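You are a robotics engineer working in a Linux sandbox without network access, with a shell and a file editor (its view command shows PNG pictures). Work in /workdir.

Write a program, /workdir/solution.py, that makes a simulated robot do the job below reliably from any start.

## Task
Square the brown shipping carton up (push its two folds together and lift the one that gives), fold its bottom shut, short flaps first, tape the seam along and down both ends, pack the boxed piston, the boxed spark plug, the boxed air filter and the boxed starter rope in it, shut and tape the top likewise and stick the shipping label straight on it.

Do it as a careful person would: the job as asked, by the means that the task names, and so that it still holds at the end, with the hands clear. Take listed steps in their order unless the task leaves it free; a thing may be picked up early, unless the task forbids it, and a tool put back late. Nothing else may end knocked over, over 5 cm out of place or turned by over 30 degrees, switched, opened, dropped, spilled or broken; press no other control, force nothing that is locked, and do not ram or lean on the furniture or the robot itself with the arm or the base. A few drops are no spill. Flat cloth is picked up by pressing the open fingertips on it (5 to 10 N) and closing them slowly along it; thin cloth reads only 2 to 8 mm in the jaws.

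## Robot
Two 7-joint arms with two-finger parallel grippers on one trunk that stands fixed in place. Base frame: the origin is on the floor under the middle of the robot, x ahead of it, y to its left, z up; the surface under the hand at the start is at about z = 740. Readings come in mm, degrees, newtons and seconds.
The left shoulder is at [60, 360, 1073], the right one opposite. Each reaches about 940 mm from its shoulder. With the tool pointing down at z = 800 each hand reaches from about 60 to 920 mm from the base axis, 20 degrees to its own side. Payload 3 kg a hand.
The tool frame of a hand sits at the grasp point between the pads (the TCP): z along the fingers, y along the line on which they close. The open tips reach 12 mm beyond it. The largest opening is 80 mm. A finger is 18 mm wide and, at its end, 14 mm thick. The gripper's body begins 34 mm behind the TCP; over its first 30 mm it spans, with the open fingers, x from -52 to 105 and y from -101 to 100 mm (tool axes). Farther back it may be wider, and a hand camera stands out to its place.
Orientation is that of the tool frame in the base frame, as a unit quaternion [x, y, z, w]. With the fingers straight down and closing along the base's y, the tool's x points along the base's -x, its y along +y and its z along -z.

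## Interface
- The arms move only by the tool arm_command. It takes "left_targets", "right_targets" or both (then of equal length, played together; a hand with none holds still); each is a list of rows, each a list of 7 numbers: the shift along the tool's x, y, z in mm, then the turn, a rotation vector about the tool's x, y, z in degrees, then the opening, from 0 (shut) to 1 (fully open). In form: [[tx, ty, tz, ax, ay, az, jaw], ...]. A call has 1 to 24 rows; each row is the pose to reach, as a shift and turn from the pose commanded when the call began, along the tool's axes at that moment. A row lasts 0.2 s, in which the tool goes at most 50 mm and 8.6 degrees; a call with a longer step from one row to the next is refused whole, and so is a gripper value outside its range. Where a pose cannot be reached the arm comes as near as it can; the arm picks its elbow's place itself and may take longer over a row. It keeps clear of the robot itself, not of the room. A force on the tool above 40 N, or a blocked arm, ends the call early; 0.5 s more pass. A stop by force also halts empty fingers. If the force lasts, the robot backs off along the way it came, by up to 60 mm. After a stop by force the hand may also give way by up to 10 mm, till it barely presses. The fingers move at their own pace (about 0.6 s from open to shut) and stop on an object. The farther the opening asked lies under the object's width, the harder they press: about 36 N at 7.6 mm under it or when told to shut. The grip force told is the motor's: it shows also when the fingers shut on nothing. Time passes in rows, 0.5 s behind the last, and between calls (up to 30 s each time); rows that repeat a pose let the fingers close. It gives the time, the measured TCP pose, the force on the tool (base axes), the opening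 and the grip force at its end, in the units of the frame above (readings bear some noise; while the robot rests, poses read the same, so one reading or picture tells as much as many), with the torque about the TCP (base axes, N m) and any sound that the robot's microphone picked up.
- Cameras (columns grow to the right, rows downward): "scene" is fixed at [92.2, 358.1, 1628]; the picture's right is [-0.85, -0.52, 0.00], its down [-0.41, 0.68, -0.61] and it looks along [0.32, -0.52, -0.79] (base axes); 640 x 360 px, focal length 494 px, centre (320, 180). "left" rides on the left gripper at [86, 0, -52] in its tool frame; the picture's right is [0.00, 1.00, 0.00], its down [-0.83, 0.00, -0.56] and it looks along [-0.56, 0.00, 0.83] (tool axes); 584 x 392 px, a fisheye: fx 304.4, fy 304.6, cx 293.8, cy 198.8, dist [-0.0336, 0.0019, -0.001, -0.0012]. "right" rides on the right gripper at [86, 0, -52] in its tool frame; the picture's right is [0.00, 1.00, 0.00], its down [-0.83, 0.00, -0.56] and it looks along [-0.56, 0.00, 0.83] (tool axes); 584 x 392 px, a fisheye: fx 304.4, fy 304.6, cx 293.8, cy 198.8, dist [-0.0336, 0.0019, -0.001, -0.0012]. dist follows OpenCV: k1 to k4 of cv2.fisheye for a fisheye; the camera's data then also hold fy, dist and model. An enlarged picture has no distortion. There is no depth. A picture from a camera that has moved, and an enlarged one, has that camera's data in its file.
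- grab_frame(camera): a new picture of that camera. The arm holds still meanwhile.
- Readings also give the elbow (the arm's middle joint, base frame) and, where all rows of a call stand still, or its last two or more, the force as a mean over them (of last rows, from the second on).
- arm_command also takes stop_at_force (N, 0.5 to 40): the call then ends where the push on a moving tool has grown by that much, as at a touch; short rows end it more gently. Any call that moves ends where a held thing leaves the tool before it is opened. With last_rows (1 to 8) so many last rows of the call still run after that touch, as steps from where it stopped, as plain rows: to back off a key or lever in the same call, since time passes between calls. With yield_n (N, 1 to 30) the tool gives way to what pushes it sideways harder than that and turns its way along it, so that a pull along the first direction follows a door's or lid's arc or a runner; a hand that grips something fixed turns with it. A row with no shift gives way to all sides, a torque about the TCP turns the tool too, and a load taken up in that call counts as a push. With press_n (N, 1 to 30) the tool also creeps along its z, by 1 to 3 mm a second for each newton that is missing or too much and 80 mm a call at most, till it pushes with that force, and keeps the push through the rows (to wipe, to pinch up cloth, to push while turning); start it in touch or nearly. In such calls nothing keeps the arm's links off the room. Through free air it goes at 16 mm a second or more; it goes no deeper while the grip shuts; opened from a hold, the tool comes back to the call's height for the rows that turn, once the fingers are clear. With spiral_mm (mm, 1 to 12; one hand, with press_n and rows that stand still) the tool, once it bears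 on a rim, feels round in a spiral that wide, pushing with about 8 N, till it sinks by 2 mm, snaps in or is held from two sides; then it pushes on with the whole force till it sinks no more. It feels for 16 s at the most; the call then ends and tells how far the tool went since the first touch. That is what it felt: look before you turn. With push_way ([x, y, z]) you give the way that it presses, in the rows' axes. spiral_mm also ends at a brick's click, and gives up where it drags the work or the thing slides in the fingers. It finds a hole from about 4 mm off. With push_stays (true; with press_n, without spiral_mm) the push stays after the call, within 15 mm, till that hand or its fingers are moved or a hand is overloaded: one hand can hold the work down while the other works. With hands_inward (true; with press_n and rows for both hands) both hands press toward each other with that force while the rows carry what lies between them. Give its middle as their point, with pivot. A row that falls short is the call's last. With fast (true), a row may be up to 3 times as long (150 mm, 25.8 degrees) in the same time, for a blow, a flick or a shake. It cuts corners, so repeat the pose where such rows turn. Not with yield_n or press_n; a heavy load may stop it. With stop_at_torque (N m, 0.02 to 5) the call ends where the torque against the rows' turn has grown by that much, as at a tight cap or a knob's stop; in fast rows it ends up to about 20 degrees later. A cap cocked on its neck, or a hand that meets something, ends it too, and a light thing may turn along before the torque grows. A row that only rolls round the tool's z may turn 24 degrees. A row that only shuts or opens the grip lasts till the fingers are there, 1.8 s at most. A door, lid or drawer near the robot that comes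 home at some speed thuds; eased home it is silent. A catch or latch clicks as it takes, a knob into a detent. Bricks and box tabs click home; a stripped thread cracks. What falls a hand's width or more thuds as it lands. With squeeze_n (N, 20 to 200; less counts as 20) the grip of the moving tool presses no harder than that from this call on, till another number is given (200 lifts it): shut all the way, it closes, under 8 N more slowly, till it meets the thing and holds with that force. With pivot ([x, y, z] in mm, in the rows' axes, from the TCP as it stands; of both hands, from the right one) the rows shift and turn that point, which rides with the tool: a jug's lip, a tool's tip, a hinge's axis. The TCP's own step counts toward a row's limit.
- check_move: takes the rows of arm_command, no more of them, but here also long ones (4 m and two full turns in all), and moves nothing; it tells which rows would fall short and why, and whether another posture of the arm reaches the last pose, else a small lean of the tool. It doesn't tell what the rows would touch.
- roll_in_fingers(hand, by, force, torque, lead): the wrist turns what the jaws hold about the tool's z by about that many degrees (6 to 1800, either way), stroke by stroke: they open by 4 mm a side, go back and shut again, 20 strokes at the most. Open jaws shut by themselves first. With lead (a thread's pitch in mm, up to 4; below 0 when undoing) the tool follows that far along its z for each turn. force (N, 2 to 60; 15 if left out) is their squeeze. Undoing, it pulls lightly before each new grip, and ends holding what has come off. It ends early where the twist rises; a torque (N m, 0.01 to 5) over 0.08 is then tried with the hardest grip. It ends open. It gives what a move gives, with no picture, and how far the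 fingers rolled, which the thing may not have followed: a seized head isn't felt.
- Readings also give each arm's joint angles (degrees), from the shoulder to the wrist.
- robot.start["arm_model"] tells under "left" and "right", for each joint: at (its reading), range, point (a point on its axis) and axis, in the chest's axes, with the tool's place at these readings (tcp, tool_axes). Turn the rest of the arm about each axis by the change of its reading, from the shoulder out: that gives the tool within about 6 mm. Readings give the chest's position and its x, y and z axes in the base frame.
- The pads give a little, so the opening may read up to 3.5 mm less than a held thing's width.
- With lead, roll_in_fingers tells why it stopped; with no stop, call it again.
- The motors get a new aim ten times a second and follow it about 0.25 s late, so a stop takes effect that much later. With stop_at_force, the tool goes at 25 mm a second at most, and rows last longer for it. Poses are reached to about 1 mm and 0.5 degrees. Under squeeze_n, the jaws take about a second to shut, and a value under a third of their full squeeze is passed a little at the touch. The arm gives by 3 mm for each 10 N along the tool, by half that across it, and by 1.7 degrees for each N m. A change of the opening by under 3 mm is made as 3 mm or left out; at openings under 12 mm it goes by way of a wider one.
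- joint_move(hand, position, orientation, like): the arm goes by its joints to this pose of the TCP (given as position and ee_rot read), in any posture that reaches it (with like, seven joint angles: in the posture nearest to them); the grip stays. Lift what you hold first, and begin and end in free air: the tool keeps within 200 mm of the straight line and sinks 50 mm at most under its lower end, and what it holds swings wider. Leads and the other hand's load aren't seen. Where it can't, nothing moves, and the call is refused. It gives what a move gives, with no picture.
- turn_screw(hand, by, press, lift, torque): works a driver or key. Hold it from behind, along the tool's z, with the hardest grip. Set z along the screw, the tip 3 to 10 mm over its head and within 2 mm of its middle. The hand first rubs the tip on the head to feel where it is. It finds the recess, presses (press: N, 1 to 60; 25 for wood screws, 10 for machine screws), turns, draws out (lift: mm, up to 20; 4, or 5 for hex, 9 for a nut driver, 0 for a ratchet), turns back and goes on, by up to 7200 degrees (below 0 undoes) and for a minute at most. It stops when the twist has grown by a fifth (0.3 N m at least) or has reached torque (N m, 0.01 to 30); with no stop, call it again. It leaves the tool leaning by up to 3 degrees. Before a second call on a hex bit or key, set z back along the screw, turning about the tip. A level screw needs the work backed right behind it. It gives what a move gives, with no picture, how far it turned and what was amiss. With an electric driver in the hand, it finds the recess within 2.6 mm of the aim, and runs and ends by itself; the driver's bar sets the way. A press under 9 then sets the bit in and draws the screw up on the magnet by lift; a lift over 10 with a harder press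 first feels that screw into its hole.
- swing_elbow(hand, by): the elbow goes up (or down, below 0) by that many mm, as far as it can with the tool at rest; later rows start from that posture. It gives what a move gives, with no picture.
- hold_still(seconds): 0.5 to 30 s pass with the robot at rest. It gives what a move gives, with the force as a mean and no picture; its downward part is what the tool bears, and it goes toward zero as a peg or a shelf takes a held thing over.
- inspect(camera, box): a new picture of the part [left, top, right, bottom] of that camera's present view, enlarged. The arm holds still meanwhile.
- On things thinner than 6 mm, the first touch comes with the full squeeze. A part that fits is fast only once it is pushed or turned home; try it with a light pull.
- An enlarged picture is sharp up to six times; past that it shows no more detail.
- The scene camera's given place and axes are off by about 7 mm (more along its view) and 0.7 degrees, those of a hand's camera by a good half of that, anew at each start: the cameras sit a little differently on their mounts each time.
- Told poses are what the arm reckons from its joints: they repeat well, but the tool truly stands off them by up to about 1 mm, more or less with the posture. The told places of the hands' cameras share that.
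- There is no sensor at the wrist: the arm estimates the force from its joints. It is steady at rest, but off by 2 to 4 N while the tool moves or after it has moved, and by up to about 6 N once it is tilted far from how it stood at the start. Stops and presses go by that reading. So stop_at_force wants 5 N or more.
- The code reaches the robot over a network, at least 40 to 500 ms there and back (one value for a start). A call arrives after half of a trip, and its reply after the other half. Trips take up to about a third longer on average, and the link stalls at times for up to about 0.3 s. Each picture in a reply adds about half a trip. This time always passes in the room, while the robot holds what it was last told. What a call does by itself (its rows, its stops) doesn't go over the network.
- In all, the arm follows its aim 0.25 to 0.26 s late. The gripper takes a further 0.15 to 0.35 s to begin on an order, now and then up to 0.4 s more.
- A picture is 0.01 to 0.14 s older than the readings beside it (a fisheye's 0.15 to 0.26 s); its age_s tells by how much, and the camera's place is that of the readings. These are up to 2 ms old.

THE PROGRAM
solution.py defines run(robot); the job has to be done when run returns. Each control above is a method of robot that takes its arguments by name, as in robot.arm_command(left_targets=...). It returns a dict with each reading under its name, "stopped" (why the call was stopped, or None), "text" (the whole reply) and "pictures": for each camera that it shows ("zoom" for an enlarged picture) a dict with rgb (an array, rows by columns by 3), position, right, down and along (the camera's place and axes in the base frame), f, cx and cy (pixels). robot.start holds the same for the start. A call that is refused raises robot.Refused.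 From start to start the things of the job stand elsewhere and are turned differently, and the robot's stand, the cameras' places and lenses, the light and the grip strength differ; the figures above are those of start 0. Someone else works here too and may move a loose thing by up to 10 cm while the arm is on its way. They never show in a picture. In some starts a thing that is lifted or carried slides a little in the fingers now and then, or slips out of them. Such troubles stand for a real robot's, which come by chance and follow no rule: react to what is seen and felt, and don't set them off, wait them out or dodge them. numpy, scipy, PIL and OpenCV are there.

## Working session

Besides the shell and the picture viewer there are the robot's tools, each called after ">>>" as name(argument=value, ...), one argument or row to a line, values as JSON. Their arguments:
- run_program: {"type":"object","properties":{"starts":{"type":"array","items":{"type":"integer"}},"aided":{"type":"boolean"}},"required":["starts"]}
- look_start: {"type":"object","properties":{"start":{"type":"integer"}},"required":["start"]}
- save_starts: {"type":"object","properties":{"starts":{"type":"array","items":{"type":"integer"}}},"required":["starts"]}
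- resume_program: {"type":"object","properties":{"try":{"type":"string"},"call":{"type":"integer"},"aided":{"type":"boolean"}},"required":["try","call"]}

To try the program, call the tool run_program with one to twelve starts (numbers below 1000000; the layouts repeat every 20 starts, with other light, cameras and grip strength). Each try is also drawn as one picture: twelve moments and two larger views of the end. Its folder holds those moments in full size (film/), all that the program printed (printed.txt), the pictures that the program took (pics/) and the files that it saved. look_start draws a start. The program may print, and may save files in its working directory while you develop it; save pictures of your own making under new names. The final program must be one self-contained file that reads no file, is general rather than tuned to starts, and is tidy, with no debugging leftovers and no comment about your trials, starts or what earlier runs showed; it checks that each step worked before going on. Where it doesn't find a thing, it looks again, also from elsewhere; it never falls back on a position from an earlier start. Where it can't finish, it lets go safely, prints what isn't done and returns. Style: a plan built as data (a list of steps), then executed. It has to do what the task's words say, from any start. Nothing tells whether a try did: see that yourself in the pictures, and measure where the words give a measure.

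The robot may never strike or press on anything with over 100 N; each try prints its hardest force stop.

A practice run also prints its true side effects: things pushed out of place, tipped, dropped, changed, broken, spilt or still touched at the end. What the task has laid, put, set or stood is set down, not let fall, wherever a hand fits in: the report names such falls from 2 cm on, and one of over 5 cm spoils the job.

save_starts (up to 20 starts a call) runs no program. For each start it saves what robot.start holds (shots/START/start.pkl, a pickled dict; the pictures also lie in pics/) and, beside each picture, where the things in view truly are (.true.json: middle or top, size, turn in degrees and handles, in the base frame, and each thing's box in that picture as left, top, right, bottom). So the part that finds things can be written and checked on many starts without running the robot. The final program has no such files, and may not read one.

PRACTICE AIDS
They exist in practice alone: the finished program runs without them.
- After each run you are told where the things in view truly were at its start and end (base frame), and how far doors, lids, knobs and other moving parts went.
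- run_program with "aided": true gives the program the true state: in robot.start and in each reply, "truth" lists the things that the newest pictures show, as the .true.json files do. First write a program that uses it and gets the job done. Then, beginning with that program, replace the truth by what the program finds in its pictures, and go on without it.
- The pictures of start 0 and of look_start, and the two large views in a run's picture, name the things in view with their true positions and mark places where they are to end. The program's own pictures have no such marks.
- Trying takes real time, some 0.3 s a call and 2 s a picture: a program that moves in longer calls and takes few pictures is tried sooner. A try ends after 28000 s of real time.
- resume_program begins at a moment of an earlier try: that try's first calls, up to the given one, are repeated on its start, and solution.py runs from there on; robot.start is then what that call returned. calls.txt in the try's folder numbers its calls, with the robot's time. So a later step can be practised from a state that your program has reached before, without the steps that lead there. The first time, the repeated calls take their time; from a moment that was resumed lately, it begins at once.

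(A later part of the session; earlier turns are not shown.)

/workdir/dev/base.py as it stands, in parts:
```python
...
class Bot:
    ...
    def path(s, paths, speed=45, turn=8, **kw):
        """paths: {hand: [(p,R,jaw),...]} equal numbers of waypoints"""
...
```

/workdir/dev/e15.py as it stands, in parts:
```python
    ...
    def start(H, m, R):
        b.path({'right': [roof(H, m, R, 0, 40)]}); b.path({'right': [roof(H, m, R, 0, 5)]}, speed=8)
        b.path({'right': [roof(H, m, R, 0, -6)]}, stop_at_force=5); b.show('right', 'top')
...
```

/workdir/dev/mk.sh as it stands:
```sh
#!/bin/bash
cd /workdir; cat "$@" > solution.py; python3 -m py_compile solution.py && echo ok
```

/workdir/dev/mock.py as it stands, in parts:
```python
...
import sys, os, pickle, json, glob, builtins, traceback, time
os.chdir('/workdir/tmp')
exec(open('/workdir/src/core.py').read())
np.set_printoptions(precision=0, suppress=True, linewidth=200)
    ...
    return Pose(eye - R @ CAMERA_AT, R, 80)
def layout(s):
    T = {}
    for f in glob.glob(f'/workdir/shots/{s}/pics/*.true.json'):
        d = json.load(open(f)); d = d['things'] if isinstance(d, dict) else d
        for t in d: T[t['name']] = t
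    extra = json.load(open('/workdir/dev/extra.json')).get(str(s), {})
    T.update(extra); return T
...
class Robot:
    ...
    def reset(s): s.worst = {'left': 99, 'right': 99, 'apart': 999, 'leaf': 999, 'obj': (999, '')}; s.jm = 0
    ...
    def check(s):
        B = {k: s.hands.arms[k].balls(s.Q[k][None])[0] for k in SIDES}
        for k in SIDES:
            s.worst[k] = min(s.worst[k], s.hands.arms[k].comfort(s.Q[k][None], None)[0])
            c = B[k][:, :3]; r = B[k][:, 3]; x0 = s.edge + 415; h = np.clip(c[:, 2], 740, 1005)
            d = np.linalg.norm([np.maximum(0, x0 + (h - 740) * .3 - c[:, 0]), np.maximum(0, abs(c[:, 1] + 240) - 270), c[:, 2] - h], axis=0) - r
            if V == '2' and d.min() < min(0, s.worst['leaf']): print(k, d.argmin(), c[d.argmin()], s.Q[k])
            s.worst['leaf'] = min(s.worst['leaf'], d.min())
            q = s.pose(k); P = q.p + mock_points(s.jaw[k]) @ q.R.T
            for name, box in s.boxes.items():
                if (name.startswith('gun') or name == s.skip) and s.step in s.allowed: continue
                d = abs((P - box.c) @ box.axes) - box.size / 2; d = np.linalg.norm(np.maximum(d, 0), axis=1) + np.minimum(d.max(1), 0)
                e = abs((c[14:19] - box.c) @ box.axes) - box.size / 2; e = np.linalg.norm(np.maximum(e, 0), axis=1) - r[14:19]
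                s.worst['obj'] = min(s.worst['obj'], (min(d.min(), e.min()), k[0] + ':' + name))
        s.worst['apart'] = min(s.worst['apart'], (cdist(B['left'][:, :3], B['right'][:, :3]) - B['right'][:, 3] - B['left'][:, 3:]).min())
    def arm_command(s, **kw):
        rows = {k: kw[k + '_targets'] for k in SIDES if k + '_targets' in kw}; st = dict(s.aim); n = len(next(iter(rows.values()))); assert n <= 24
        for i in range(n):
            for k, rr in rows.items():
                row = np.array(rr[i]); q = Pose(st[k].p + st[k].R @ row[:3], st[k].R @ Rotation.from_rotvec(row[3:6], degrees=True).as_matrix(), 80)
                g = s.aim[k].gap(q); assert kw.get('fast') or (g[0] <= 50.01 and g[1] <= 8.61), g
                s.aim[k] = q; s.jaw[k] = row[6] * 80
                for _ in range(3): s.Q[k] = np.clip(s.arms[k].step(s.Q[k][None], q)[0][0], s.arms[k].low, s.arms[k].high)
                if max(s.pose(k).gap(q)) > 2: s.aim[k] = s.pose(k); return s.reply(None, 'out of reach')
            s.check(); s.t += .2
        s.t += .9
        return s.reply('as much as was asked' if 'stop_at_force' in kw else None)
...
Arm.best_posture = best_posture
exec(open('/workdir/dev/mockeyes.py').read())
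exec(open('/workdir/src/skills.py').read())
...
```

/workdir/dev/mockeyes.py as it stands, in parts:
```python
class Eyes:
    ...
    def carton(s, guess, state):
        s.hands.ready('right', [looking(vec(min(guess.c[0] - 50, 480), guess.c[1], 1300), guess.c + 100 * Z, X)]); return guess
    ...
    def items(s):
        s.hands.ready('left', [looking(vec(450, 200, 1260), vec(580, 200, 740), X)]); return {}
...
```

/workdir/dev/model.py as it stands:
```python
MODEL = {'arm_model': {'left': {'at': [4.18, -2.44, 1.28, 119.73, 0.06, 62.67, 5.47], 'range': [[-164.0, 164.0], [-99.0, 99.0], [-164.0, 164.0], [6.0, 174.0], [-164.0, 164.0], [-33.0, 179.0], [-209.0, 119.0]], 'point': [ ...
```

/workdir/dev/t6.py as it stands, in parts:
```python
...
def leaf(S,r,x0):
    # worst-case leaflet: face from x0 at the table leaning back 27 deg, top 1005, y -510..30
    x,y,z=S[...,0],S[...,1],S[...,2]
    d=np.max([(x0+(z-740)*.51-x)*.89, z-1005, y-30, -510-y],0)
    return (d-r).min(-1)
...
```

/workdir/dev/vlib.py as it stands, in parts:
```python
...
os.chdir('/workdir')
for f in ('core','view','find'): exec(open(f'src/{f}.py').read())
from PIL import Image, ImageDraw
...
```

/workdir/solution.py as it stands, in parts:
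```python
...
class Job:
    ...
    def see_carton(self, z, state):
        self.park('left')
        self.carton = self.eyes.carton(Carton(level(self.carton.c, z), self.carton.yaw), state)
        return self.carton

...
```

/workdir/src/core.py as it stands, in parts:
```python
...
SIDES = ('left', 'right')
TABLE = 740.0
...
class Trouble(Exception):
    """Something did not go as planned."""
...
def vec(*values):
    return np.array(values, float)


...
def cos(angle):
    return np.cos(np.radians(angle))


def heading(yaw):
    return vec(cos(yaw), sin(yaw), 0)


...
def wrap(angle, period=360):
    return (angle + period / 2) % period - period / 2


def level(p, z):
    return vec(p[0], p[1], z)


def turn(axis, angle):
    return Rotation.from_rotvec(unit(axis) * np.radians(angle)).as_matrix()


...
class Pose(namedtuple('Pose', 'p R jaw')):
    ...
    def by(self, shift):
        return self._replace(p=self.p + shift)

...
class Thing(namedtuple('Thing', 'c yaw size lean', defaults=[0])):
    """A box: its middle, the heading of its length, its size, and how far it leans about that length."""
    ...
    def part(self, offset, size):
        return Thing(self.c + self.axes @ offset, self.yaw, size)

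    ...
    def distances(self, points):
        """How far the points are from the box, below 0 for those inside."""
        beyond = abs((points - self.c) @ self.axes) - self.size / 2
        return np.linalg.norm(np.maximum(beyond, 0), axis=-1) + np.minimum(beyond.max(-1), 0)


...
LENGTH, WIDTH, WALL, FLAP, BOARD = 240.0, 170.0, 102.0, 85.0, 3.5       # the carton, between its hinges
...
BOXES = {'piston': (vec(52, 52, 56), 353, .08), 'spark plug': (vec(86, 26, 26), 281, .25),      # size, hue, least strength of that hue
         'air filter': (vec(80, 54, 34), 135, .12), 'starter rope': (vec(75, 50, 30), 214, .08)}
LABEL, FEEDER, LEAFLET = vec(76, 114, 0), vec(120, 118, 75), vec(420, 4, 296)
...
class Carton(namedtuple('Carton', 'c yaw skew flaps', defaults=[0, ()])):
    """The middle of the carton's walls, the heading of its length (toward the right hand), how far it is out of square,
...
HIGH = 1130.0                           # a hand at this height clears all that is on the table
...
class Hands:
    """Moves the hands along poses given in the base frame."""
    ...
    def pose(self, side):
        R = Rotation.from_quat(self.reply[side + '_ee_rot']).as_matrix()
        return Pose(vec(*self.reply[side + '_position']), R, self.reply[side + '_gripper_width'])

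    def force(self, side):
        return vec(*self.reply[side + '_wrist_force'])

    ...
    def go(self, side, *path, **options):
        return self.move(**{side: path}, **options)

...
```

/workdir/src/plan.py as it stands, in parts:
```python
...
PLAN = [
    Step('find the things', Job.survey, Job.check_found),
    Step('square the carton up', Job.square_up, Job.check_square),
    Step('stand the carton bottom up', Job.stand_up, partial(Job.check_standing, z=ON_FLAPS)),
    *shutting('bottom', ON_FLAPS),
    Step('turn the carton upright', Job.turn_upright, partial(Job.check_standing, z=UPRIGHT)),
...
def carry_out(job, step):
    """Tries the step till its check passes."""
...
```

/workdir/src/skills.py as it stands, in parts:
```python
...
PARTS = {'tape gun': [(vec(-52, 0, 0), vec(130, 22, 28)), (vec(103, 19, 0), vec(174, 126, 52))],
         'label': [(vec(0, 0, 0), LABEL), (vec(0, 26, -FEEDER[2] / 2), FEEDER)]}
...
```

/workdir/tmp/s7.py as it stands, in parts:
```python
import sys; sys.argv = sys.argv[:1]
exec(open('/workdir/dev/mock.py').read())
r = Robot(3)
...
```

```bash
cd /workdir && cat > src/dbg.py <<'EOF'


# ================================================================ development only
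import sys, pickle, builtins, traceback, time, base64
from PIL import Image
np.set_printoptions(precision=1, suppress=True, linewidth=200)
_LOG = open('log.txt', 'w')
def log(*a): builtins.print(*a, file=_LOG, flush=True)
def print(*a): builtins.print(*a); log('PRINT', *a)
def truth(rep):
    t = rep.get('truth')
    if isinstance(t, dict): t = t['things']
    return {x['name']: x for x in t or []}
def angles(T):
    c = T.get('brown shipping carton')
    return (f"{c['centre']} {c['yaw']:.0f} {c['tilt']} " if c else '') + ' '.join(sorted(''.join(w[0] for w in n.split()[3:]).rstrip('f') + f"={t['now']:.0f}" for n, t in T.items() if 'now' in t and n.split()[3:] not in (['back', 'wall'],) and (abs(t['now']) > 3.5)))
def true_carton(T):
    g = lambda n, k='centre': vec(*T['brown shipping carton' + n][k]) if 'brown shipping carton' + n in T else None
    pairs = [(g(' left wall'), g(' right wall')), (g(''), g(' back wall'))]
    cs = [(a + b) / 2 for a, b in pairs if a is not None and b is not None]
    t = T.get('brown shipping carton')
    return (np.mean(cs, 0), t['yaw']) if cs and t else None
class Spy:
    def __init__(s, robot):
        s._r = robot; s.start = dict(robot.start); s.Refused = robot.Refused; s.n = 0; s.T = {}; s.where = {}; s.t = 0
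        if 'arm_model' not in s.start: s.start['arm_model'] = MODEL['arm_model']; s.start['chest position'] = MODEL['chest position']
    def __getattr__(s, k):
        f = getattr(s._r, k)
        def call(**kw):
            try: r = f(**kw)
            except s.Refused as e: log('   REFUSED', k, str(e)[:150]); s.n += 1; raise
            s.n += 1; s.t = r.get('time', s.t)
            if k == 'grab_frame':
                s.T = truth(r)
                for n, t in s.T.items():
                    if 'centre' in t and (n == 'brown shipping carton' or 'carton' not in n):
                        if n in s.where and 'carton' not in n and np.linalg.norm(s.where[n] - t['centre']) > 12: log('   MOVED', n, s.where[n], t['centre'], t['yaw'], t.get('tilt'))
                        s.where[n] = vec(*t['centre'])
            if k == 'joint_move': log('   jm', kw['hand'], vec(*r[kw['hand'] + '_joint angles']).round())
            for l in r['text'].split('\n'):
                if l and (('heard' in l) or 'leant' in l or 'out of reach' in l): log(f'   > #{s.n}', l[:150])
            if r.get('stopped') and 'as much as' not in r['stopped']: log(f'   STOP #{s.n}', r['stopped'][:160])
            return r
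        return call
_move = Hands.move
def move(self, *a, **k):
    try: return _move(self, *a, **k)
    finally:
        f = sys._getframe(1)
        while f.f_code.co_name in ('go', 'both', 'shift', 'set_jaw', 'move'): f = f.f_back
        s = ''.join(f" | {side[0]} z{self.pose(side).p[2]:.0f} d{self.pose(side).p - self.aim[side].p} F{self.force(side)} w{self.pose(side).jaw}" for side in SIDES if self.aim[side].p[2] < HIGH - 5 or self.aim[side].jaw == 0)
        if s: log(f"  . #{self.robot.n} {f.f_code.co_name}+{f.f_lineno - f.f_code.co_firstlineno}{s}")
Hands.move = move
_fit, FITS = fit, []
def fit(*a):
    f = _fit(*a); FITS.append(f); return f
_view, NV = Eyes.view, [0]
def view(self, side):
    v = _view(self, side); NV[0] += 1; job = JOB[0]
    pickle.dump(dict(pic=v.picture, T=self.robot.T, mount=self.mounts[side], pose=tuple(self.hands.pose(side)), step=STEP[0], carton=job.carton and tuple(job.carton)), open(f'v{NV[0]:02d}.pkl', 'wb'))
    return v
Eyes.view = view
def logged(name):
    f = globals()[name]
    def g(*a):
        t0 = time.process_time(); r = f(*a); T = JOB[0].hands.robot.T; err = ''
        key = {'find_gun': 'red tape gun', 'find_label': 'shipping label', 'find_box': 'boxed ' + str(a[0])}.get(name)
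        if r and key in T:
            c = vec(*T[key]['centre']) + (turn(Z, T[key]['yaw']) @ vec(-37.1, -16.9, 0) if name == 'find_gun' else 0); err = f"err {(r.c - c)[:2]} {wrap(r.yaw - T[key]['yaw'], 90):.1f}"
        if r and isinstance(r, Carton):
            t = true_carton(T); err = (f'err {(r.c - t[0])[:2]} {wrap(r.yaw - t[1], 90):.1f}' if t else '') + f' skew {r.skew:.0f} {vec(*r.flaps).round()} | {angles(T).split("]")[-1]}'
        log(f'   v{NV[0]:02d}', name[5:], *a[:name == 'find_box'], '/'.join(f'{x.edges:.2f},{x.paint:.2f}' for x in FITS).replace('0.', '.'), f'{r.c[:2]} {r.yaw:.1f}' if r else 'NONE', err, f'{time.process_time() - t0:.0f}s'); FITS.clear()
        return r
    globals()[name] = g
for _n in ('find_tube', 'find_carton', 'find_shut_carton', 'find_gun', 'find_box', 'find_label', 'find_leaflet'): logged(_n)
_succeeds = succeeds
def succeeds(job, name, deed):
    def traced(job):
        try: deed(job)
        except Trouble: log('   @', [f'{f.name}' for f in traceback.extract_tb(sys.exc_info()[2])][1:]); raise
    return _succeeds(job, name, traced)
JOB, STEP = [None], ['']
def plain(x):
    if isinstance(x, dict): return {k: plain(v) for k, v in x.items()}
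    if isinstance(x, (Thing, Carton, Pose)): return (type(x).__name__, tuple(x))
    return x
def rich(x):
    if isinstance(x, dict): return {k: rich(v) for k, v in x.items()}
    if isinstance(x, tuple): return globals()[x[0]](*x[1])
    return x
def shot(job, side, name):
    rep = job.hands.robot.grab_frame(camera=side); Image.fromarray(rep['pictures'][side]['rgb']).save(name + '.png')
    pickle.dump(dict(pic=rep['pictures'][side], T=truth(rep), mount=job.eyes.mounts.get(side), pose=side in SIDES and tuple(job.hands.pose(side)), carton=tuple(job.carton)), open(f'w_{name}.pkl', 'wb'))
def start_job(robot):
    job = JOB[0] = Job(Spy(robot))
    if STATE:
        st = rich(pickle.loads(base64.b64decode(STATE))); job.eyes.mounts = st.pop('mounts'); job.hands.aim = st.pop('aim'); job.__dict__.update(st)
        for arm in job.hands.arms.values(): arm.obstacles = [job.things['leaflet']]
    return job
def run(robot):
    job = start_job(robot); t0 = time.time()
    for i, step in list(enumerate(PLAN))[FIRST:LAST]:
        STEP[0] = step.name; log(f'== {i} {step.name} [{job.hands.robot.t:.0f}s] #{job.hands.robot.n} real {time.time() - t0:.0f}')
        st = {k: v for k, v in job.__dict__.items() if k not in ('hands', 'eyes', 'sight')}
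        pickle.dump((CALL0 + job.hands.robot.n, plain(dict(st, mounts=job.eyes.mounts, aim=job.hands.aim))), open(f's{i:02d}.pkl', 'wb'))
        try: ok = carry_out(job, step)
        except Exception: log(traceback.format_exc()[-900:]); builtins.print('CRASH', step.name); return
        if not ok: print('GAVE UP', step.name); return
    log('== end', f'[{job.hands.robot.t:.0f}s] real {time.time() - t0:.0f}'); builtins.print('done')
EOF
cat > src/mk <<'EOF'
#!/usr/bin/env python3
"""src/mk [-f] [try first_step] [-l last_step] [-x extra.py]: builds solution.py (-f: final, without the development part)"""
import sys, os, pickle, base64, glob, py_compile
os.chdir('/workdir'); a = sys.argv[1:]
def opt(flag):
    if flag in a: i = a.index(flag); v = a[i + 1]; del a[i:i + 2]; return v
last, extra = opt('-l'), opt('-x')
s = '\n\n\n'.join(open(f'src/{f}.py').read().strip('\n') for f in ('core', 'view', 'find', 'skills', 'plan')) + '\n'
if '-f' not in a:
    state, first, call = '', 0, 0
    if a:
        d = glob.glob(f'runs/{a[0]}*')[0]; first = int(a[1]); call, st = pickle.load(open(f'{d}/s{first:02d}.pkl', 'rb')); state = base64.b64encode(pickle.dumps(st)).decode()
        print('resume', os.path.basename(d), call)
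    s += '\n' + open('dev/model.py').read() + f'\nSTATE, FIRST, LAST, CALL0 = {state!r}, {first}, {int(last) + 1 if last else None}, {call}\n' + open('src/dbg.py').read()
    if extra: s += '\n' + open(extra).read()
open('solution.py', 'w').write(s); py_compile.compile('solution.py', doraise=True); print('ok', s.count('\n'), 'lines')
EOF
chmod +x src/mk; python3 - <<'EOF'
s=open('/workdir/dev/mock.py').read()
a=s.index("exec(open('/workdir/src/core.py')"); b=s.index("def layout(s)")
s=s[:a]+'''for f in ('core', 'view', 'find', 'skills', 'plan'): exec(open(f'/workdir/src/{f}.py').read())
np.set_printoptions(precision=0, suppress=True, linewidth=200)
V = os.environ.get('V')
def log(*a):
    if V: print(*a)
'''+s[b:]
s=s.replace("""            c = B[k][:, :3]; r = B[k][:, 3]; x0 = s.edge + 415; h = np.clip(c[:, 2], 740, 1005)
            d = np.linalg.norm([np.maximum(0, x0 + (h - 740) * .3 - c[:, 0]), np.maximum(0, abs(c[:, 1] + 240) - 270), c[:, 2] - h], axis=0) - r
""","""            c = B[k][:, :3]; r = B[k][:, 3]; d = s.leaf.distances(c) - r
""")
s=s.replace("if (name.startswith('gun') or name == s.skip) and s.step in s.allowed: continue","if any(w in s.step for w in ((['tape the'] if 'gun' in name else ['label'] if name in ('label', 'feeder') else [name]))): continue")
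s=s[:s.index("exec(open('/workdir/dev/mockeyes.py')")]+'''
ROBOT = [None]
def thing(name):
    t = ROBOT[0].T[name]
    if name == 'red tape gun': return Thing(vec(*t['centre']) + turn(Z, t['yaw']) @ vec(-37.1, -16.9, 0), t['yaw'], vec(0, 0, 0))
    return Thing(vec(*t['centre']), t['yaw'], vec(*t['size']))
class View:
    picture = None
    def __init__(s, *a): pass
def view(self, side): self.views[side] = View(); return self.views[side]
Eyes.view = view
calibrate = lambda views: np.zeros(3)
find_table_edge = lambda views: ROBOT[0].edge
def find_tube(views, guess, reach):
    if reach > 200: c = ROBOT[0].T['brown shipping carton']; return Carton(level(vec(*c['centre']) + 85 * heading(c['yaw']), TABLE + 5), c['yaw'] % 360, -88)
    return guess._replace(c=level(guess.c, TABLE + BOARD + 85 * cos(guess.skew)))
def find_carton(views, guess, reach): return guess._replace(flaps=(90, 90, 44, 44)[:len(guess.flaps)])
find_shut_carton = lambda views, guess, reach: guess
find_gun = lambda views, guess, reach: thing('red tape gun')
find_box = lambda name, views, guess, reach: thing('boxed ' + name)
find_label = lambda views, guess, reach: guess if guess.c[2] > 830 else thing('shipping label')._replace(size=LABEL)
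find_leaflet = lambda views, guess, reach: ROBOT[0].leaf
def require(c, m):
    if not c and 'room' in m: raise Trouble(m)
def check_square(self): self.carton = self.carton._replace(skew=0); self.see_carton(find_tube)
def bear(self, pose, normal, force, unloaded):
    off = -normal * (3 if abs(normal[2]) < .5 else 0)
    self.hands.go('right', pose.by(off)); return off
Job.bear = bear
if os.path.exists('/workdir/tmp/plan.py'): exec(open('/workdir/tmp/plan.py').read())
def dry(n):
    robot = ROBOT[0] = Robot(n); robot.edge = robot.T['red tape gun']['centre'][0] - 214; lf = json.load(open(f'/workdir/tmp/leaf{n}.json')); robot.leaf = Thing(vec(*lf[:3]), lf[3], LEAFLET, -27)
    job = Job(robot); robot.hands = job.hands; out = []; t0 = time.process_time()
    g, lab = thing('red tape gun'), thing('shipping label')
    robot.boxes = B = {k: thing('boxed ' + k) for k in BOXES}; B['label'] = lab; B['feeder'] = lab.part(*PARTS['label'][1])
    B['gunA'] = g.part(vec(-52, 0, 0), vec(130, 22, 28)); B['gunB'] = g.part(vec(71, 28, 0), vec(100, 100, 52)); B['gunC'] = g.part(vec(177, -32, 0), vec(24, 24, 52))
    for step in PLAN[int(os.environ.get('A', 0)):int(os.environ.get('B', 99))]:
        robot.reset(); bad = ''; name = robot.step = step.name; c0 = job.carton
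        try: step.action(job); (check_square if 'square' in name else step.check)(job)
        except Trouble as e: bad = ' !!' + str(e) + ' @' + ','.join(f.name for f in traceback.extract_tb(e.__traceback__)[2:]) + ('\\n      ' + job.hands.arms[str(e).split()[1]].why if 'posture' in str(e) else '')
        if 'square' in name and not bad: out.append(f'{c0.c[:2]}{c0.yaw:.0f}>{(job.carton.c - 45 * job.carton.along - c0.c)[:2]}{job.carton.yaw:.0f}')
        if 'upright' in name and not bad: out.append(f'berth{job.berth.c[:2]}')
        if 'pack' in name: B.pop(name[9:])
        short = ''.join(w[:3] for w in name.split() if w not in ('the', 'flap', 'fold', 'carton'))
        w = robot.worst; msg = f"{short}[l{w['left']:.0f} r{w['right']:.0f} a{w['apart']:.0f} f{w['leaf']:.0f} {w['obj'][1]}{w['obj'][0]:.0f} j{robot.jm}]{bad}"
        if V or bad or min(w['left'], w['right']) < 5 or w['apart'] < 12 or w['leaf'] < 5 or w['obj'][0] < 6: out.append(msg)
        log(msg)
        if bad: break
    print(n, f'e{robot.edge:.0f} t{robot.t:.0f} c{robot.calls} cpu{time.process_time() - t0:.0f}', *([] if V else out), flush=True)
for n in map(int, sys.argv[1:]): dry(n)
'''
s=s.replace("s.jaw[k] = row[6] * 80","s.jaw[k] = row[6] * 80 or 22")
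open('/workdir/dev/mock.py','w').write(s)
EOF
echo > tmp/plan.py
src/mk && time python3 dev/mock.py 3
```

```text
ok 1558 lines
3 e330 t909 c373 cpu32 [ 517. -138.]278>[-75. -15.]260 tapbot[l15 r24 a3 f132 l:starter rope261 j5] berth[ 498. -200.] pacairfil[l16 r36 a113 f182 l:starter rope2 j0] taptop[l3 r16 a3 f82 r:feeder204 j4]
real	0m33.458s
user	0m33.124s
sys	0m0.319s
```

```bash
cd /workdir && (dev/mall 400 > tmp/mall.txt 2>&1 &) ; wc -l src/*.py
```

```text
  383 src/core.py
  109 src/dbg.py
   45 src/eyes_truth.py
  135 src/find.py
   53 src/plan.py
  583 src/skills.py
  289 src/view.py
 1597 total
```

>>> run_program(
  starts=[3],
  aided=true,
)

```text
start 3: the program ran to its end; ended at 1032 s after 485 calls; force stops 1, the hardest at 45 N; side effects: none; picture: runs/057_start3/film.png
truly, at the start (base frame, mm): brown shipping carton middle [505.0, -54.0, 742.0], turned -82.0 degrees; boxed piston middle [410.0, 161.0, 768.0], turned -121.0 degrees; brown shipping carton inside top [461.0, -61.0, 828.0], turned -82.0 degrees; boxed spark plug middle [430.0, 283.0, 753.0], turned 68.0 degrees; boxed air filter middle [533.0, 198.0, 757.0], turned -176.0 degrees; boxed starter rope middle [553.0, 120.0, 755.0], turned 91.0 degrees; shipping label middle [633.0, 239.0, 815.0], turned -87.0 degrees; brown shipping carton back top flap middle [623.0, -209.0, 752.0], turned to 0.0 degrees (shut 90.0, open 0.0); brown shipping carton back wall middle [530.0, -222.0, 752.0], turned to 178.0 degrees (shut 90.0, open 0.0); label feeder middle [659.0, 240.0, 777.0], turned -87.0 degrees; brown shipping carton front top flap middle [598.0, -41.0, 742.0], turned to 0.0 degrees (shut 90.0, open 0.0); brown shipping carton back bottom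 flap middle [437.0, -236.0, 752.0], turned to 0.0 degrees (shut 90.0, open 0.0); brown shipping carton left top flap middle [589.0, -7.0, 749.0], turned to 0.0 degrees (shut 90.0, open 0.0); brown shipping carton left wall middle [500.0, -19.0, 749.0], turned to 2.0 degrees (shut 90.0, open 0.0); brown shipping carton front bottom flap middle [413.0, -68.0, 742.0], turned to 0.0 degrees (shut 90.0, open 0.0); brown shipping carton left bottom flap middle [411.0, -32.0, 749.0], turned to 0.0 degrees (shut 90.0, open 0.0)
truly, at the end (base frame, mm): brown shipping carton middle [580.0, -247.0, 792.0], turned -119.0 degrees; shipping label middle [469.0, -185.0, 845.0], turned 151.0 degrees; brown shipping carton right top flap middle [465.0, -274.0, 839.0], turned to 89.9 degrees (shut 90.0, open 0.0); red tape gun middle [546.0, -451.0, 769.0], turned 1.0 degrees; brown shipping carton right wall middle [444.0, -312.0, 792.0], turned to 89.4 degrees (shut 90.0, open 0.0); brown shipping carton front top flap middle [542.0, -226.0, 843.0], turned to 90.2 degrees (shut 90.0, open 0.0); label feeder middle [659.0, 240.0, 777.0], turned -87.0 degrees; brown shipping carton back top flap middle [465.0, -185.0, 843.0], turned to 90.2 degrees (shut 90.0, open 0.0)
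truly, parts that move: brown shipping carton back top flap turns from 90 (shut) to 0 (open) degrees: 0 at the start, -3 to 90.3 on the way, 90.2 at the end; brown shipping carton back wall turns from 90 (shut) to 0 (open) degrees: 178 at the start, 45 to 178 on the way, 90.6 at the end; brown shipping carton front top flap turns from 90 (shut) to 0 (open) degrees: 0 at the start, -2.6 to 90.3 on the way, 90.2 at the end; brown shipping carton back bottom flap turns from 90 (shut) to 0 (open) degrees: 0 at the start, -1.4 to 90.3 on the way, 90 at the end; brown shipping carton left top flap turns from 90 (shut) to 0 (open) degrees: 0 at the start, -0.5 to 153.8 on the way, 89.9 at the end; brown shipping carton left wall turns from 90 (shut) to 0 (open) degrees: 2 at the start, 2 to 135 on the way, 89.4 at the end; brown shipping carton front bottom flap turns from 90 (shut) to 0 (open) degrees: 0 at the start, -1.5 to 90.3 on the way, 90 at the end; brown shipping carton left bottom flap turns from 90 (shut) to 0 (open) degrees: 0 at the start, -0.6 to 156 on the way, 89.7 at the end
Trying to fold the first short bottom flap: stopped in row 10 (right hand): the force on the tool passed its limit at 45 N (the readings are from after the stop); the commanded pose is now the measured one.
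Trying to fold the first short bottom flap: the flap stands at 34 degrees.
done
```

```bash
cd /workdir; grep -v '^  \. ' runs/057_start3/log.txt | cut -c1-190; cat tmp/mall.txt
```

```text
== 0 find the things [0s] #0 real 0
   v08 tube .33,1.00/.17,.90/.42,.40 [ 520.5 -137. ] 278.4  skew -88 [] |  -82 0  2s
   v08 leaflet .60,.44 [857.8 -69.9] 262.8  0s
   v08 gun .74,1.00 [ 508.4 -477.2] 1.3 err [ 0.9 -3. ] -0.7 0s
   v08 label .71,.94 [632.2 238.6] 273.2 err [-0.8 -0.4] 0.2 0s
   v08 box piston .65,.94/.67,.98 [409.6 160.7] 57.6 err [-0.4 -0.3] -1.4 1s
   v08 box spark plug .21,.54/.44,.76 [430.8 284.3] 69.1 err [0.8 1.3] 1.1 1s
   v08 box air filter .27,1.00/.54,.89/.58,.88 [534.  196.9] 2.2 err [ 1.  -1.1] -1.8 1s
   v08 box starter rope .26,.92/.39,.73/.61,.84 [553.3 119.4] 1.8 err [ 0.3 -0.6] 0.8 1s
== 1 square the carton up [41s] #26 real 44
   v09 tube .33,1.00/.21,.93/.14,.76 [ 520.4 -137.6] 278.4  skew -88 [] |  -82 0  2s
   jm right [-86.  44. 114. 121. -40.  82. -57.]
   v10 tube .35,1.00/.19,.86/.16,.76 [ 443.4 -150.9] 259.8  skew -88 [] |  -100 0  1s
   jm left [ 77. -11. -41. 119.  -8.  70. -60.]
   v11 tube .07,.89/.30,.74/.45,.95 [ 433.5 -212.2] 259.9 err [-1.5  1.3] -0.1 skew -12 [] |  -100 0 lw=77 2s
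== 2 stand the carton bottom up [150s] #66 real 137
   jm right [ -50.  -39.   31.  141.   20.   74. -105.]
   jm left [ 10. -33.  -0. 142.  -0.  71.  10.]
   v12 carton .48,.99 [ 503.3 -199. ] 242.3 err [ 2.6 -2. ] 1.3 skew -4 [] |  -119 90 lw=86 rw=86 0s
== 3 fold the first short bottom flap [189s] #82 real 165
   jm right [-24. -29.  25. 136.  13.  71.  22.]
   STOP #92 stopped in row 10 (right hand): the force on the tool passed its limit at 45 N (the readings are from after the stop); the commanded pose is now the measured on
   @ ['fold', 'crease_flap', 'go', 'move', 'move']
PRINT Trying to fold the first short bottom flap: stopped in row 10 (right hand): the force on the tool passed its limit at 45 N (the readings are from after the stop); the commanded pose is
   v13 carton .32,.89/.47,.97 [ 520.1 -169.6] 240.0 err [ 4.1 -1.6] -1.0 skew -2 [34.] |  -119 90 lw=87 rb=35 0s
   @ ['check_folded', 'require']
PRINT Trying to fold the first short bottom flap: the flap stands at 34 degrees.
   STOP #102 stopped in row 7 (right hand): the held thing left the tool; the commanded pose is now the measured one
   v14 carton .30,.94/.45,1.00 [ 511.4 -169.6] 243.3 err [ 1.4 -1.1] 1.3 skew -2 [113.] |  -118 90 lw=88 rb=108 rw=88 1s
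== 4 fold the second short bottom flap [239s] #109 real 202
   v15 carton .34,.93/.46,1.00 [ 520.4 -173. ] 246.2 err [ 2.4 -1. ] 0.2 skew -3 [ 98. 104.] |  -114 90 lb=91 lw=88 rb=88 rw=88 1s
== 5 fold the first long bottom flap [270s] #125 real 227
   v16 carton .31,.94/.40,1.00 [ 519.3 -171.1] 245.4 err [ 4.8 -1.6] -0.6 skew -3 [ 99. 111.  41.] |  -114 90 fb=44 lb=89 lw=88 rb=89 1s
== 6 fold the second long bottom flap [289s] #136 real 247
   v17 carton .32,.95/.42,1.00 [ 519.3 -171. ] 245.7 err [ 1.3 -0.5] -0.3 skew -4 [ 88. 109.  44.  43.] |  -114 90 bb=44 fb=44 lb=89 lw=88 rb=89 1s
== 7 tape the bottom [309s] #147 real 265
   v18 gun .74,1.00 [ 507.9 -476.1] 1.5 err [ 0.4 -1.9] -0.5 0s
   jm right [  59.  -65.  -58.  139.  -60.   70. -154.]
   v19 gun .65,1.00 [ 506.5 -472. ] 1.4 err [-1.   2.2] -0.6 0s
   jm right [-26.  43.  79.  85.  24. 100. -98.]
   > #173 heard: rip, rip, rip
   > #175 heard: rip
   > #178 heard: rip, rip, rip, rip
   > #179 heard: rip
   > #184 heard: rip
   > #186 heard: rip
   > #189 heard: snap
   jm left [ 11. -33.  -2. 142.  -1.  71.  10.]
   jm right [ 14.   7.   4.  86.   9. 113.  20.]
   v20 shut_carton .29,.96 [ 520.2 -169. ] 244.9 err [ 1.5 -1.5] -1.1 skew 1 [ 88. 109.  44.  43.] |  -114 90 bb=90 fb=90 lb=90 lw=88 rb=90 rw=88 0s
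== 8 turn the carton upright [442s] #204 real 426
   jm right [  1. -32.  -2. 141.  -1.  71. -65.]
   jm left [ 10. -33.  -1. 142.  -0.  71.  10.]
   jm right [ 15.   2.   1.  93.   8. 112.  18.]
   v21 carton .37,1.00 [ 504.4 -202. ] 239.1 err [ 1.4 -0.2] 0.1 skew -1 [] |  -121 90 lw=88 rw=88 0s
== 9 pack the piston [490s] #222 real 466
   v22 box piston .60,.94 [411.3 161.4] 57.4 err [1.3 0.4] -1.6 0s
   v22 box starter rope .58,.95 [555.4 119.5] 1.1 err [ 2.4 -0.5] 0.1 0s
   v22 box air filter .62,.90 [536.4 196.9] 3.7 err [ 3.4 -1.1] -0.3 0s
   v22 box spark plug .37,.91 [433.2 283.9] 68.0 err [3.2 0.9] -0.0 0s
   jm left [   6.  -27.   20.  135.   10.   70. -191.]
   v23 box piston .77,.91 [414.5 160.1] 58.8 err [ 4.5 -0.9] -0.2 0s
   jm left [  7. -33.   2. 142.   1.  71.   8.]
   MOVED boxed piston [410. 161. 768.] [464.0, -177.0, 772.0] -121.0 0
   v24 carton .39,1.00 [ 503.7 -202. ] 239.1 err [ 0.7 -0.3] 0.1 skew -1 [] |  -121 90 lw=88 rw=88 0s
== 10 pack the spark plug [547s] #250 real 513
   v25 box spark plug .51,.48 [432.1 283. ] 67.8 err [2.1 0. ] -0.2 0s
   v25 box air filter .51,.96 [535.3 195.4] 3.3 err [ 2.3 -2.6] -0.7 0s
   v25 box starter rope .49,.38 NONE  0s
   jm left [ -16.  -35.   23.  141.   14.   72. -114.]
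   v26 box spark plug .61,.82 [431.  287.4] 68.2 err [1.  4.4] 0.2 0s
   jm left [ 10. -33.  -0. 142.   0.  71.   9.]
   MOVED boxed spark plug [430. 283. 753.] [540.0, -223.0, 757.0] 149.0 0
   v27 carton .37,1.00 [ 506.6 -203.6] 239.0 err [ 2.6 -0.8] 0.0 skew -1 [] |  -121 90 lw=88 rw=88 0s
== 11 pack the air filter [600s] #278 real 558
   v28 box air filter .61,.95 [533.8 197.5] 3.7 err [ 0.8 -0.5] -0.3 0s
   v28 box starter rope .57,.80 [552.9 119.2] 2.6 err [-0.1 -0.8] 1.6 0s
   v29 box air filter .47,.83 [537.5 198.8] 3.9 err [4.5 0.8] -0.1 0s
   jm left [ 10. -33.  -1. 142.  -1.  71.  10.]
   MOVED boxed air filter [533. 198. 757.] [541.0, -224.0, 787.0] -31.0 0
   v30 carton .36,.97 [ 506.6 -203.6] 238.9 err [ 2.6 -0.9] -0.1 skew -1 [] |  -121 90 lw=88 rw=88 0s
== 12 pack the starter rope [655s] #306 real 607
   v31 box starter rope .62,.92 [554.3 120.6] 1.1 err [1.3 0.6] 0.1 0s
   v32 box starter rope .70,.99 [548.8 119. ] 0.6 err [-4.2 -1. ] -0.4 0s
   jm left [  44.   28.   11.   86.   -6.   67. -155.]
   jm left [  7. -33.   2. 142.   1.  71.   8.]
   MOVED boxed starter rope [553. 120. 755.] [470.0, -180.0, 814.0] -121.0 0
   v33 carton .37,.92 [ 506.  -203.2] 242.1 err [ 2.  -0.5] 3.1 skew -1 [] |  -121 90 lw=88 rw=88 0s
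== 13 fold the first short top flap [709s] #333 real 675
   v34 carton .28,.86/.40,.95 [ 503.4 -205.5] 241.5 err [-0.6  0.5] 2.5 skew -1 [101.] |  -121 90 lw=88 rt=84 1s
== 14 fold the second short top flap [741s] #349 real 710
   v35 carton .35,.89/.46,.96 [ 506.8 -203.3] 239.3 err [1.8 0.2] -0.7 skew 4 [ 98. 103.] |  -120 90 lt=83 lw=88 rt=84 1s
== 15 fold the first long top flap [773s] #365 real 745
   v36 carton .28,.89/.39,.98 [ 500.5 -204.4] 240.7 err [ 5.5 -2.4] -0.3 skew 1 [107. 110.  40.] |  -119 90 bt=44 lt=86 lw=89 rt=87 1s
== 16 fold the second long top flap [793s] #376 real 766
   v37 carton .27,.95/.40,1.00 [ 503.5 -205.1] 240.7  skew -0 [ 94. 104.  45.  41.] | bt=43 ft=44 lt=87 lw=89 rt=87 2s
== 17 tape the top [814s] #387 real 787
   v38 gun .74,1.00 [ 509.4 -473.5] 1.0 err [ 1.2 -2. ] -0.0 0s
   jm right [  59.  -64.  -58.  140.  -60.   69. -153.]
   v39 gun .65,1.00 [ 507.8 -469.4] 0.7 err [-0.4  2.2] -0.3 0s
   jm right [-37.  54.  88. 101.  13.  87. -98.]
   > #415 heard: rip, rip, rip
   > #417 heard: rip
   > #420 heard: rip, rip, rip
   > #421 heard: rip, rip
   > #425 heard: rip
   > #427 heard: rip
   > #429 heard: rip
   > #432 heard: snap
   jm left [ 11. -33.  -2. 142.  -1.  71.  10.]
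   jm right [  4.   3.  12.  92.   8. 112.  17.]
   v40 shut_carton .27,.93 [ 505.7 -204.6] 242.1  skew 1 [ 94. 104.  45.  41.] | bt=90 ft=90 lt=90 lw=89 rt=90 rw=89 0s
== 18 lay the label on [950s] #447 real 973
   v41 label .68,.90 [632.8 238.4] 272.4 err [-0.2 -0.6] -0.6 0s
   jm left [  21.  -14.    1.  148.  -90.   39. -161.]
   jm left [ 57.  16. -12. 116.  91.  41. -42.]
   jm left [ 11. -33.  -2. 142.  -1.  71.  10.]
   MOVED shipping label [633. 239. 815.] [469.0, -185.0, 845.0] 151.0 0
   v42 shut_carton .33,.84 [ 505.8 -205.1] 242.4 err [2.3 0.4] 1.4 skew 1 [ 94. 104.  45.  41.] |  -119 90 bt=90 ft=90 lt=90 lw=89 rt=90 0s
   v42 label .73,.97 [ 470.1 -184.1] 332.2 err [1.1 0.9] 1.2 0s
== 19 press the label down [1004s] #470 real 1036
   v42 label .73,.97 [ 470.1 -184.1] 332.2 err [1.1 0.9] 1.2 0s
   v43 shut_carton .33,.84 [ 504.8 -203.9] 241.1 err [1.3 1.6] 0.1 skew 0 [ 94. 104.  45.  41.] |  -119 90 bt=90 ft=90 lt=90 lw=89 rt=90 0s
   v43 label .72,.97 [ 470.1 -184.4] 332.3 err [1.1 0.6] 1.3 0s
== 20 clear the hands [1029s] #484 real 1054
== end [1032s] real 1056
0 e280 t473 c189 cpu20 [ 421. -218.]271>[30. 30.]271 tapbot[l17 r18 a3 f92 r:feeder237 j4] berth[ 473. -200.] pacspaplu[l32 r36 a339 f340 l:label321 j0] !!the left arm has no posture for this @ready
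      -0: q4=27 sing=-0 q4=16 q0=[ -8. -42.  14. 147.  10.  74. -90.]
1 e280 t906 c374 cpu32 [ 385. -178.]280>[60.  0.]272 tapbot[l17 r18 a3 f132 r:feeder222 j4] berth[ 473. -200.] pacpis[l5 r37 a127 f215 l:spark plug22 j3] pacairfil[l16 r36 a107 f216 l:label0 j2] taptop[l6 r17 a3 f82 r:feeder157 j5]
2 e230 t470 c187 cpu21 [ 413. -197.]279>[45.  0.]266 tapbot[l7 r12 a3 f106 l:piston210 j5] berth[ 448. -200.] turupr[l14 r5 a235 f105 r:gunB28 j2] pacspaplu[l32 r37 a334 f315 l:label307 j0] !!the left arm has no posture for this @ready
      -6: mast=-2 mast=-6 mast=-1 q0=[-39. -84.  39. 151.  41. 106. -95.]
3 e330 t909 c373 cpu30 [ 517. -138.]278>[-75. -15.]260 tapbot[l15 r24 a3 f132 l:starter rope261 j5] berth[ 498. -200.] pacairfil[l16 r36 a113 f182 l:starter rope2 j0] taptop[l3 r16 a3 f82 r:feeder204 j4]
4 e380 t867 c358 cpu26 [ 579. -206.]263>[0. 0.]263 squup[l15 r16 a138 f140 r:gunB3 j0] tapbot[l9 r26 a3 f64 r:feeder197 j5] berth[ 523. -200.] taptop[l6 r19 a3 f64 r:feeder141 j5]
5 e280 t900 c372 cpu27 [ 390. -152.]270>[45.  0.]272 squup[l14 r14 a64 f150 l:piston4 j2] tapbot[l17 r16 a3 f56 r:feeder204 j5] berth[ 473. -200.] pacairfil[l2 r37 a107 f169 l:gunB92 j0] taptop[l6 r16 a3 f41 r:label147 j5]
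6 e330 t910 c372 cpu28 [ 561. -156.]350>[  0. -15.]266 squup[l22 r9 a26 f2 l:piston19 j1] tapbot[l15 r13 a3 f133 l:piston198 j4] berth[ 498. -200.] pacspaplu[l1 r37 a113 f210 l:starter rope46 j0] taptop[l3 r16 a3 f84 r:feeder156 j4]
No view from there: the right arm has no posture for this.
No view from there: the right arm has no posture for this.
7 e430 t121 c43 cpu6 [ 630. -130.]270>[-15.   0.]266 stabotup[l33 r56 a341 f408 l:piston322 j0] !!the left arm has no posture for this @transport,approach,ready
      -1082: q2=1 q2=-41 q2=-46 q2=-44 q2=-38 q2=-7(FAR) q2=-10(FAR) q2=-12(FAR) q2=-12(FAR) q2=-12(FAR) q2=-12(FAR) q2=-7(FAR) wall=1 q0=[-22.  98. 131. 101. -91. 131. -14.]
8 e280 t900 c372 cpu24 [ 471. -199.]262>[15.  0.]260 squup[l21 r22 a80 f108 r:gunB3 j2] tapbot[l17 r18 a3 f115 r:feeder203 j4] berth[ 473. -200.] pacspaplu[l3 r36 a107 f185 l:starter rope75 j2] taptop[l6 r17 a3 f59 r:label147 j5]
9 e380 t905 c373 cpu27 [ 561. -173.]241>[0. 0.]266 tapbot[l14 r26 a3 f92 r:label185 j5] berth[ 523. -200.] taptop[l6 r19 a3 f92 r:label124 j5]
10 e330 t876 c361 cpu32 [ 476. -167.]258>[0. 0.]258 tapbot[l14 r13 a3 f76 r:feeder169 j4] berth[ 498. -200.] pacstarop[l3 r36 a131 f199 l:label149 j3] taptop[l3 r16 a3 f37 r:feeder100 j4]
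11 e330 t898 c368 cpu31 [568. -65.]287>[-15. -15.]278 tapbot[l11 r23 a3 f124 r:piston181 j5] berth[ 498. -155.] turupr[l29 r4 a229 f135 r:gunB29 j3] taptop[l2 r19 a3 f109 r:feeder187 j5]
12 e380 t902 c371 cpu29 [ 565. -184.]297>[0. 0.]278 tapbot[l14 r26 a3 f129 r:feeder230 j5] berth[ 523. -200.] pacspaplu[l16 r36 a121 f235 l:starter rope5 j3] taptop[l6 r19 a3 f107 r:feeder156 j5]
13 e380 t877 c361 cpu27 [ 580. -180.]270>[0. 0.]270 tapbot[l14 r26 a3 f144 r:feeder235 j5] berth[ 523. -200.] pacspaplu[l17 r36 a121 f231 l:label4 j2] taptop[l6 r19 a3 f132 r:feeder158 j5]
No view from there: the right arm has no posture for this.
No view from there: the right arm has no posture for this.
14 e380 t898 c369 cpu25 [ 663. -184.]266>[-45.   0.]266 tapbot[l14 r26 a3 f37 l:starter rope238 j5] berth[ 523. -200.] taptop[l6 r19 a3 f37 r:feeder178 j5]
15 e380 t898 c370 cpu26 [ 539. -165.]257>[30. 30.]254 tapbot[l14 r26 a3 f98 l:starter rope242 j5] berth[ 523. -200.] taptop[l6 r19 a3 f98 r:feeder169 j5]
16 e280 t902 c373 cpu28 [ 422. -222.]265>[45. 30.]265 tapbot[l17 r18 a3 f93 r:feeder176 j4] berth[ 473. -200.] taptop[l6 r17 a3 f21 r:feeder112 j5]
17 e380 t901 c372 cpu26 [ 494. -177.]276>[0. 0.]260 tapbot[l14 r26 a3 f65 r:feeder196 j5] berth[ 523. -200.] taptop[l6 r19 a3 f65 r:feeder141 j5]
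18 e380 t902 c371 cpu25 [ 565. -215.]282>[30.  0.]278 squup[l22 r17 a82 f102 r:gunB-6 j2] tapbot[l14 r26 a3 f61 l:piston184 j5] berth[ 523. -200.] pacairfil[l29 r36 a121 f205 l:label0 j1] pacstarop[l28 r36 a137 f236 l:label5 j1] taptop[l6 r19 a3 f61 r:feeder152 j5]
19 e380 t902 c371 cpu23 [ 600. -174.]253>[-15.   0.]272 tapbot[l14 r26 a3 f111 r:feeder220 j5] berth[ 523. -200.] pacstarop[l11 r36 a137 f185 l:feeder2 j3] taptop[l6 r19 a3 f52 r:feeder152 j5]
```

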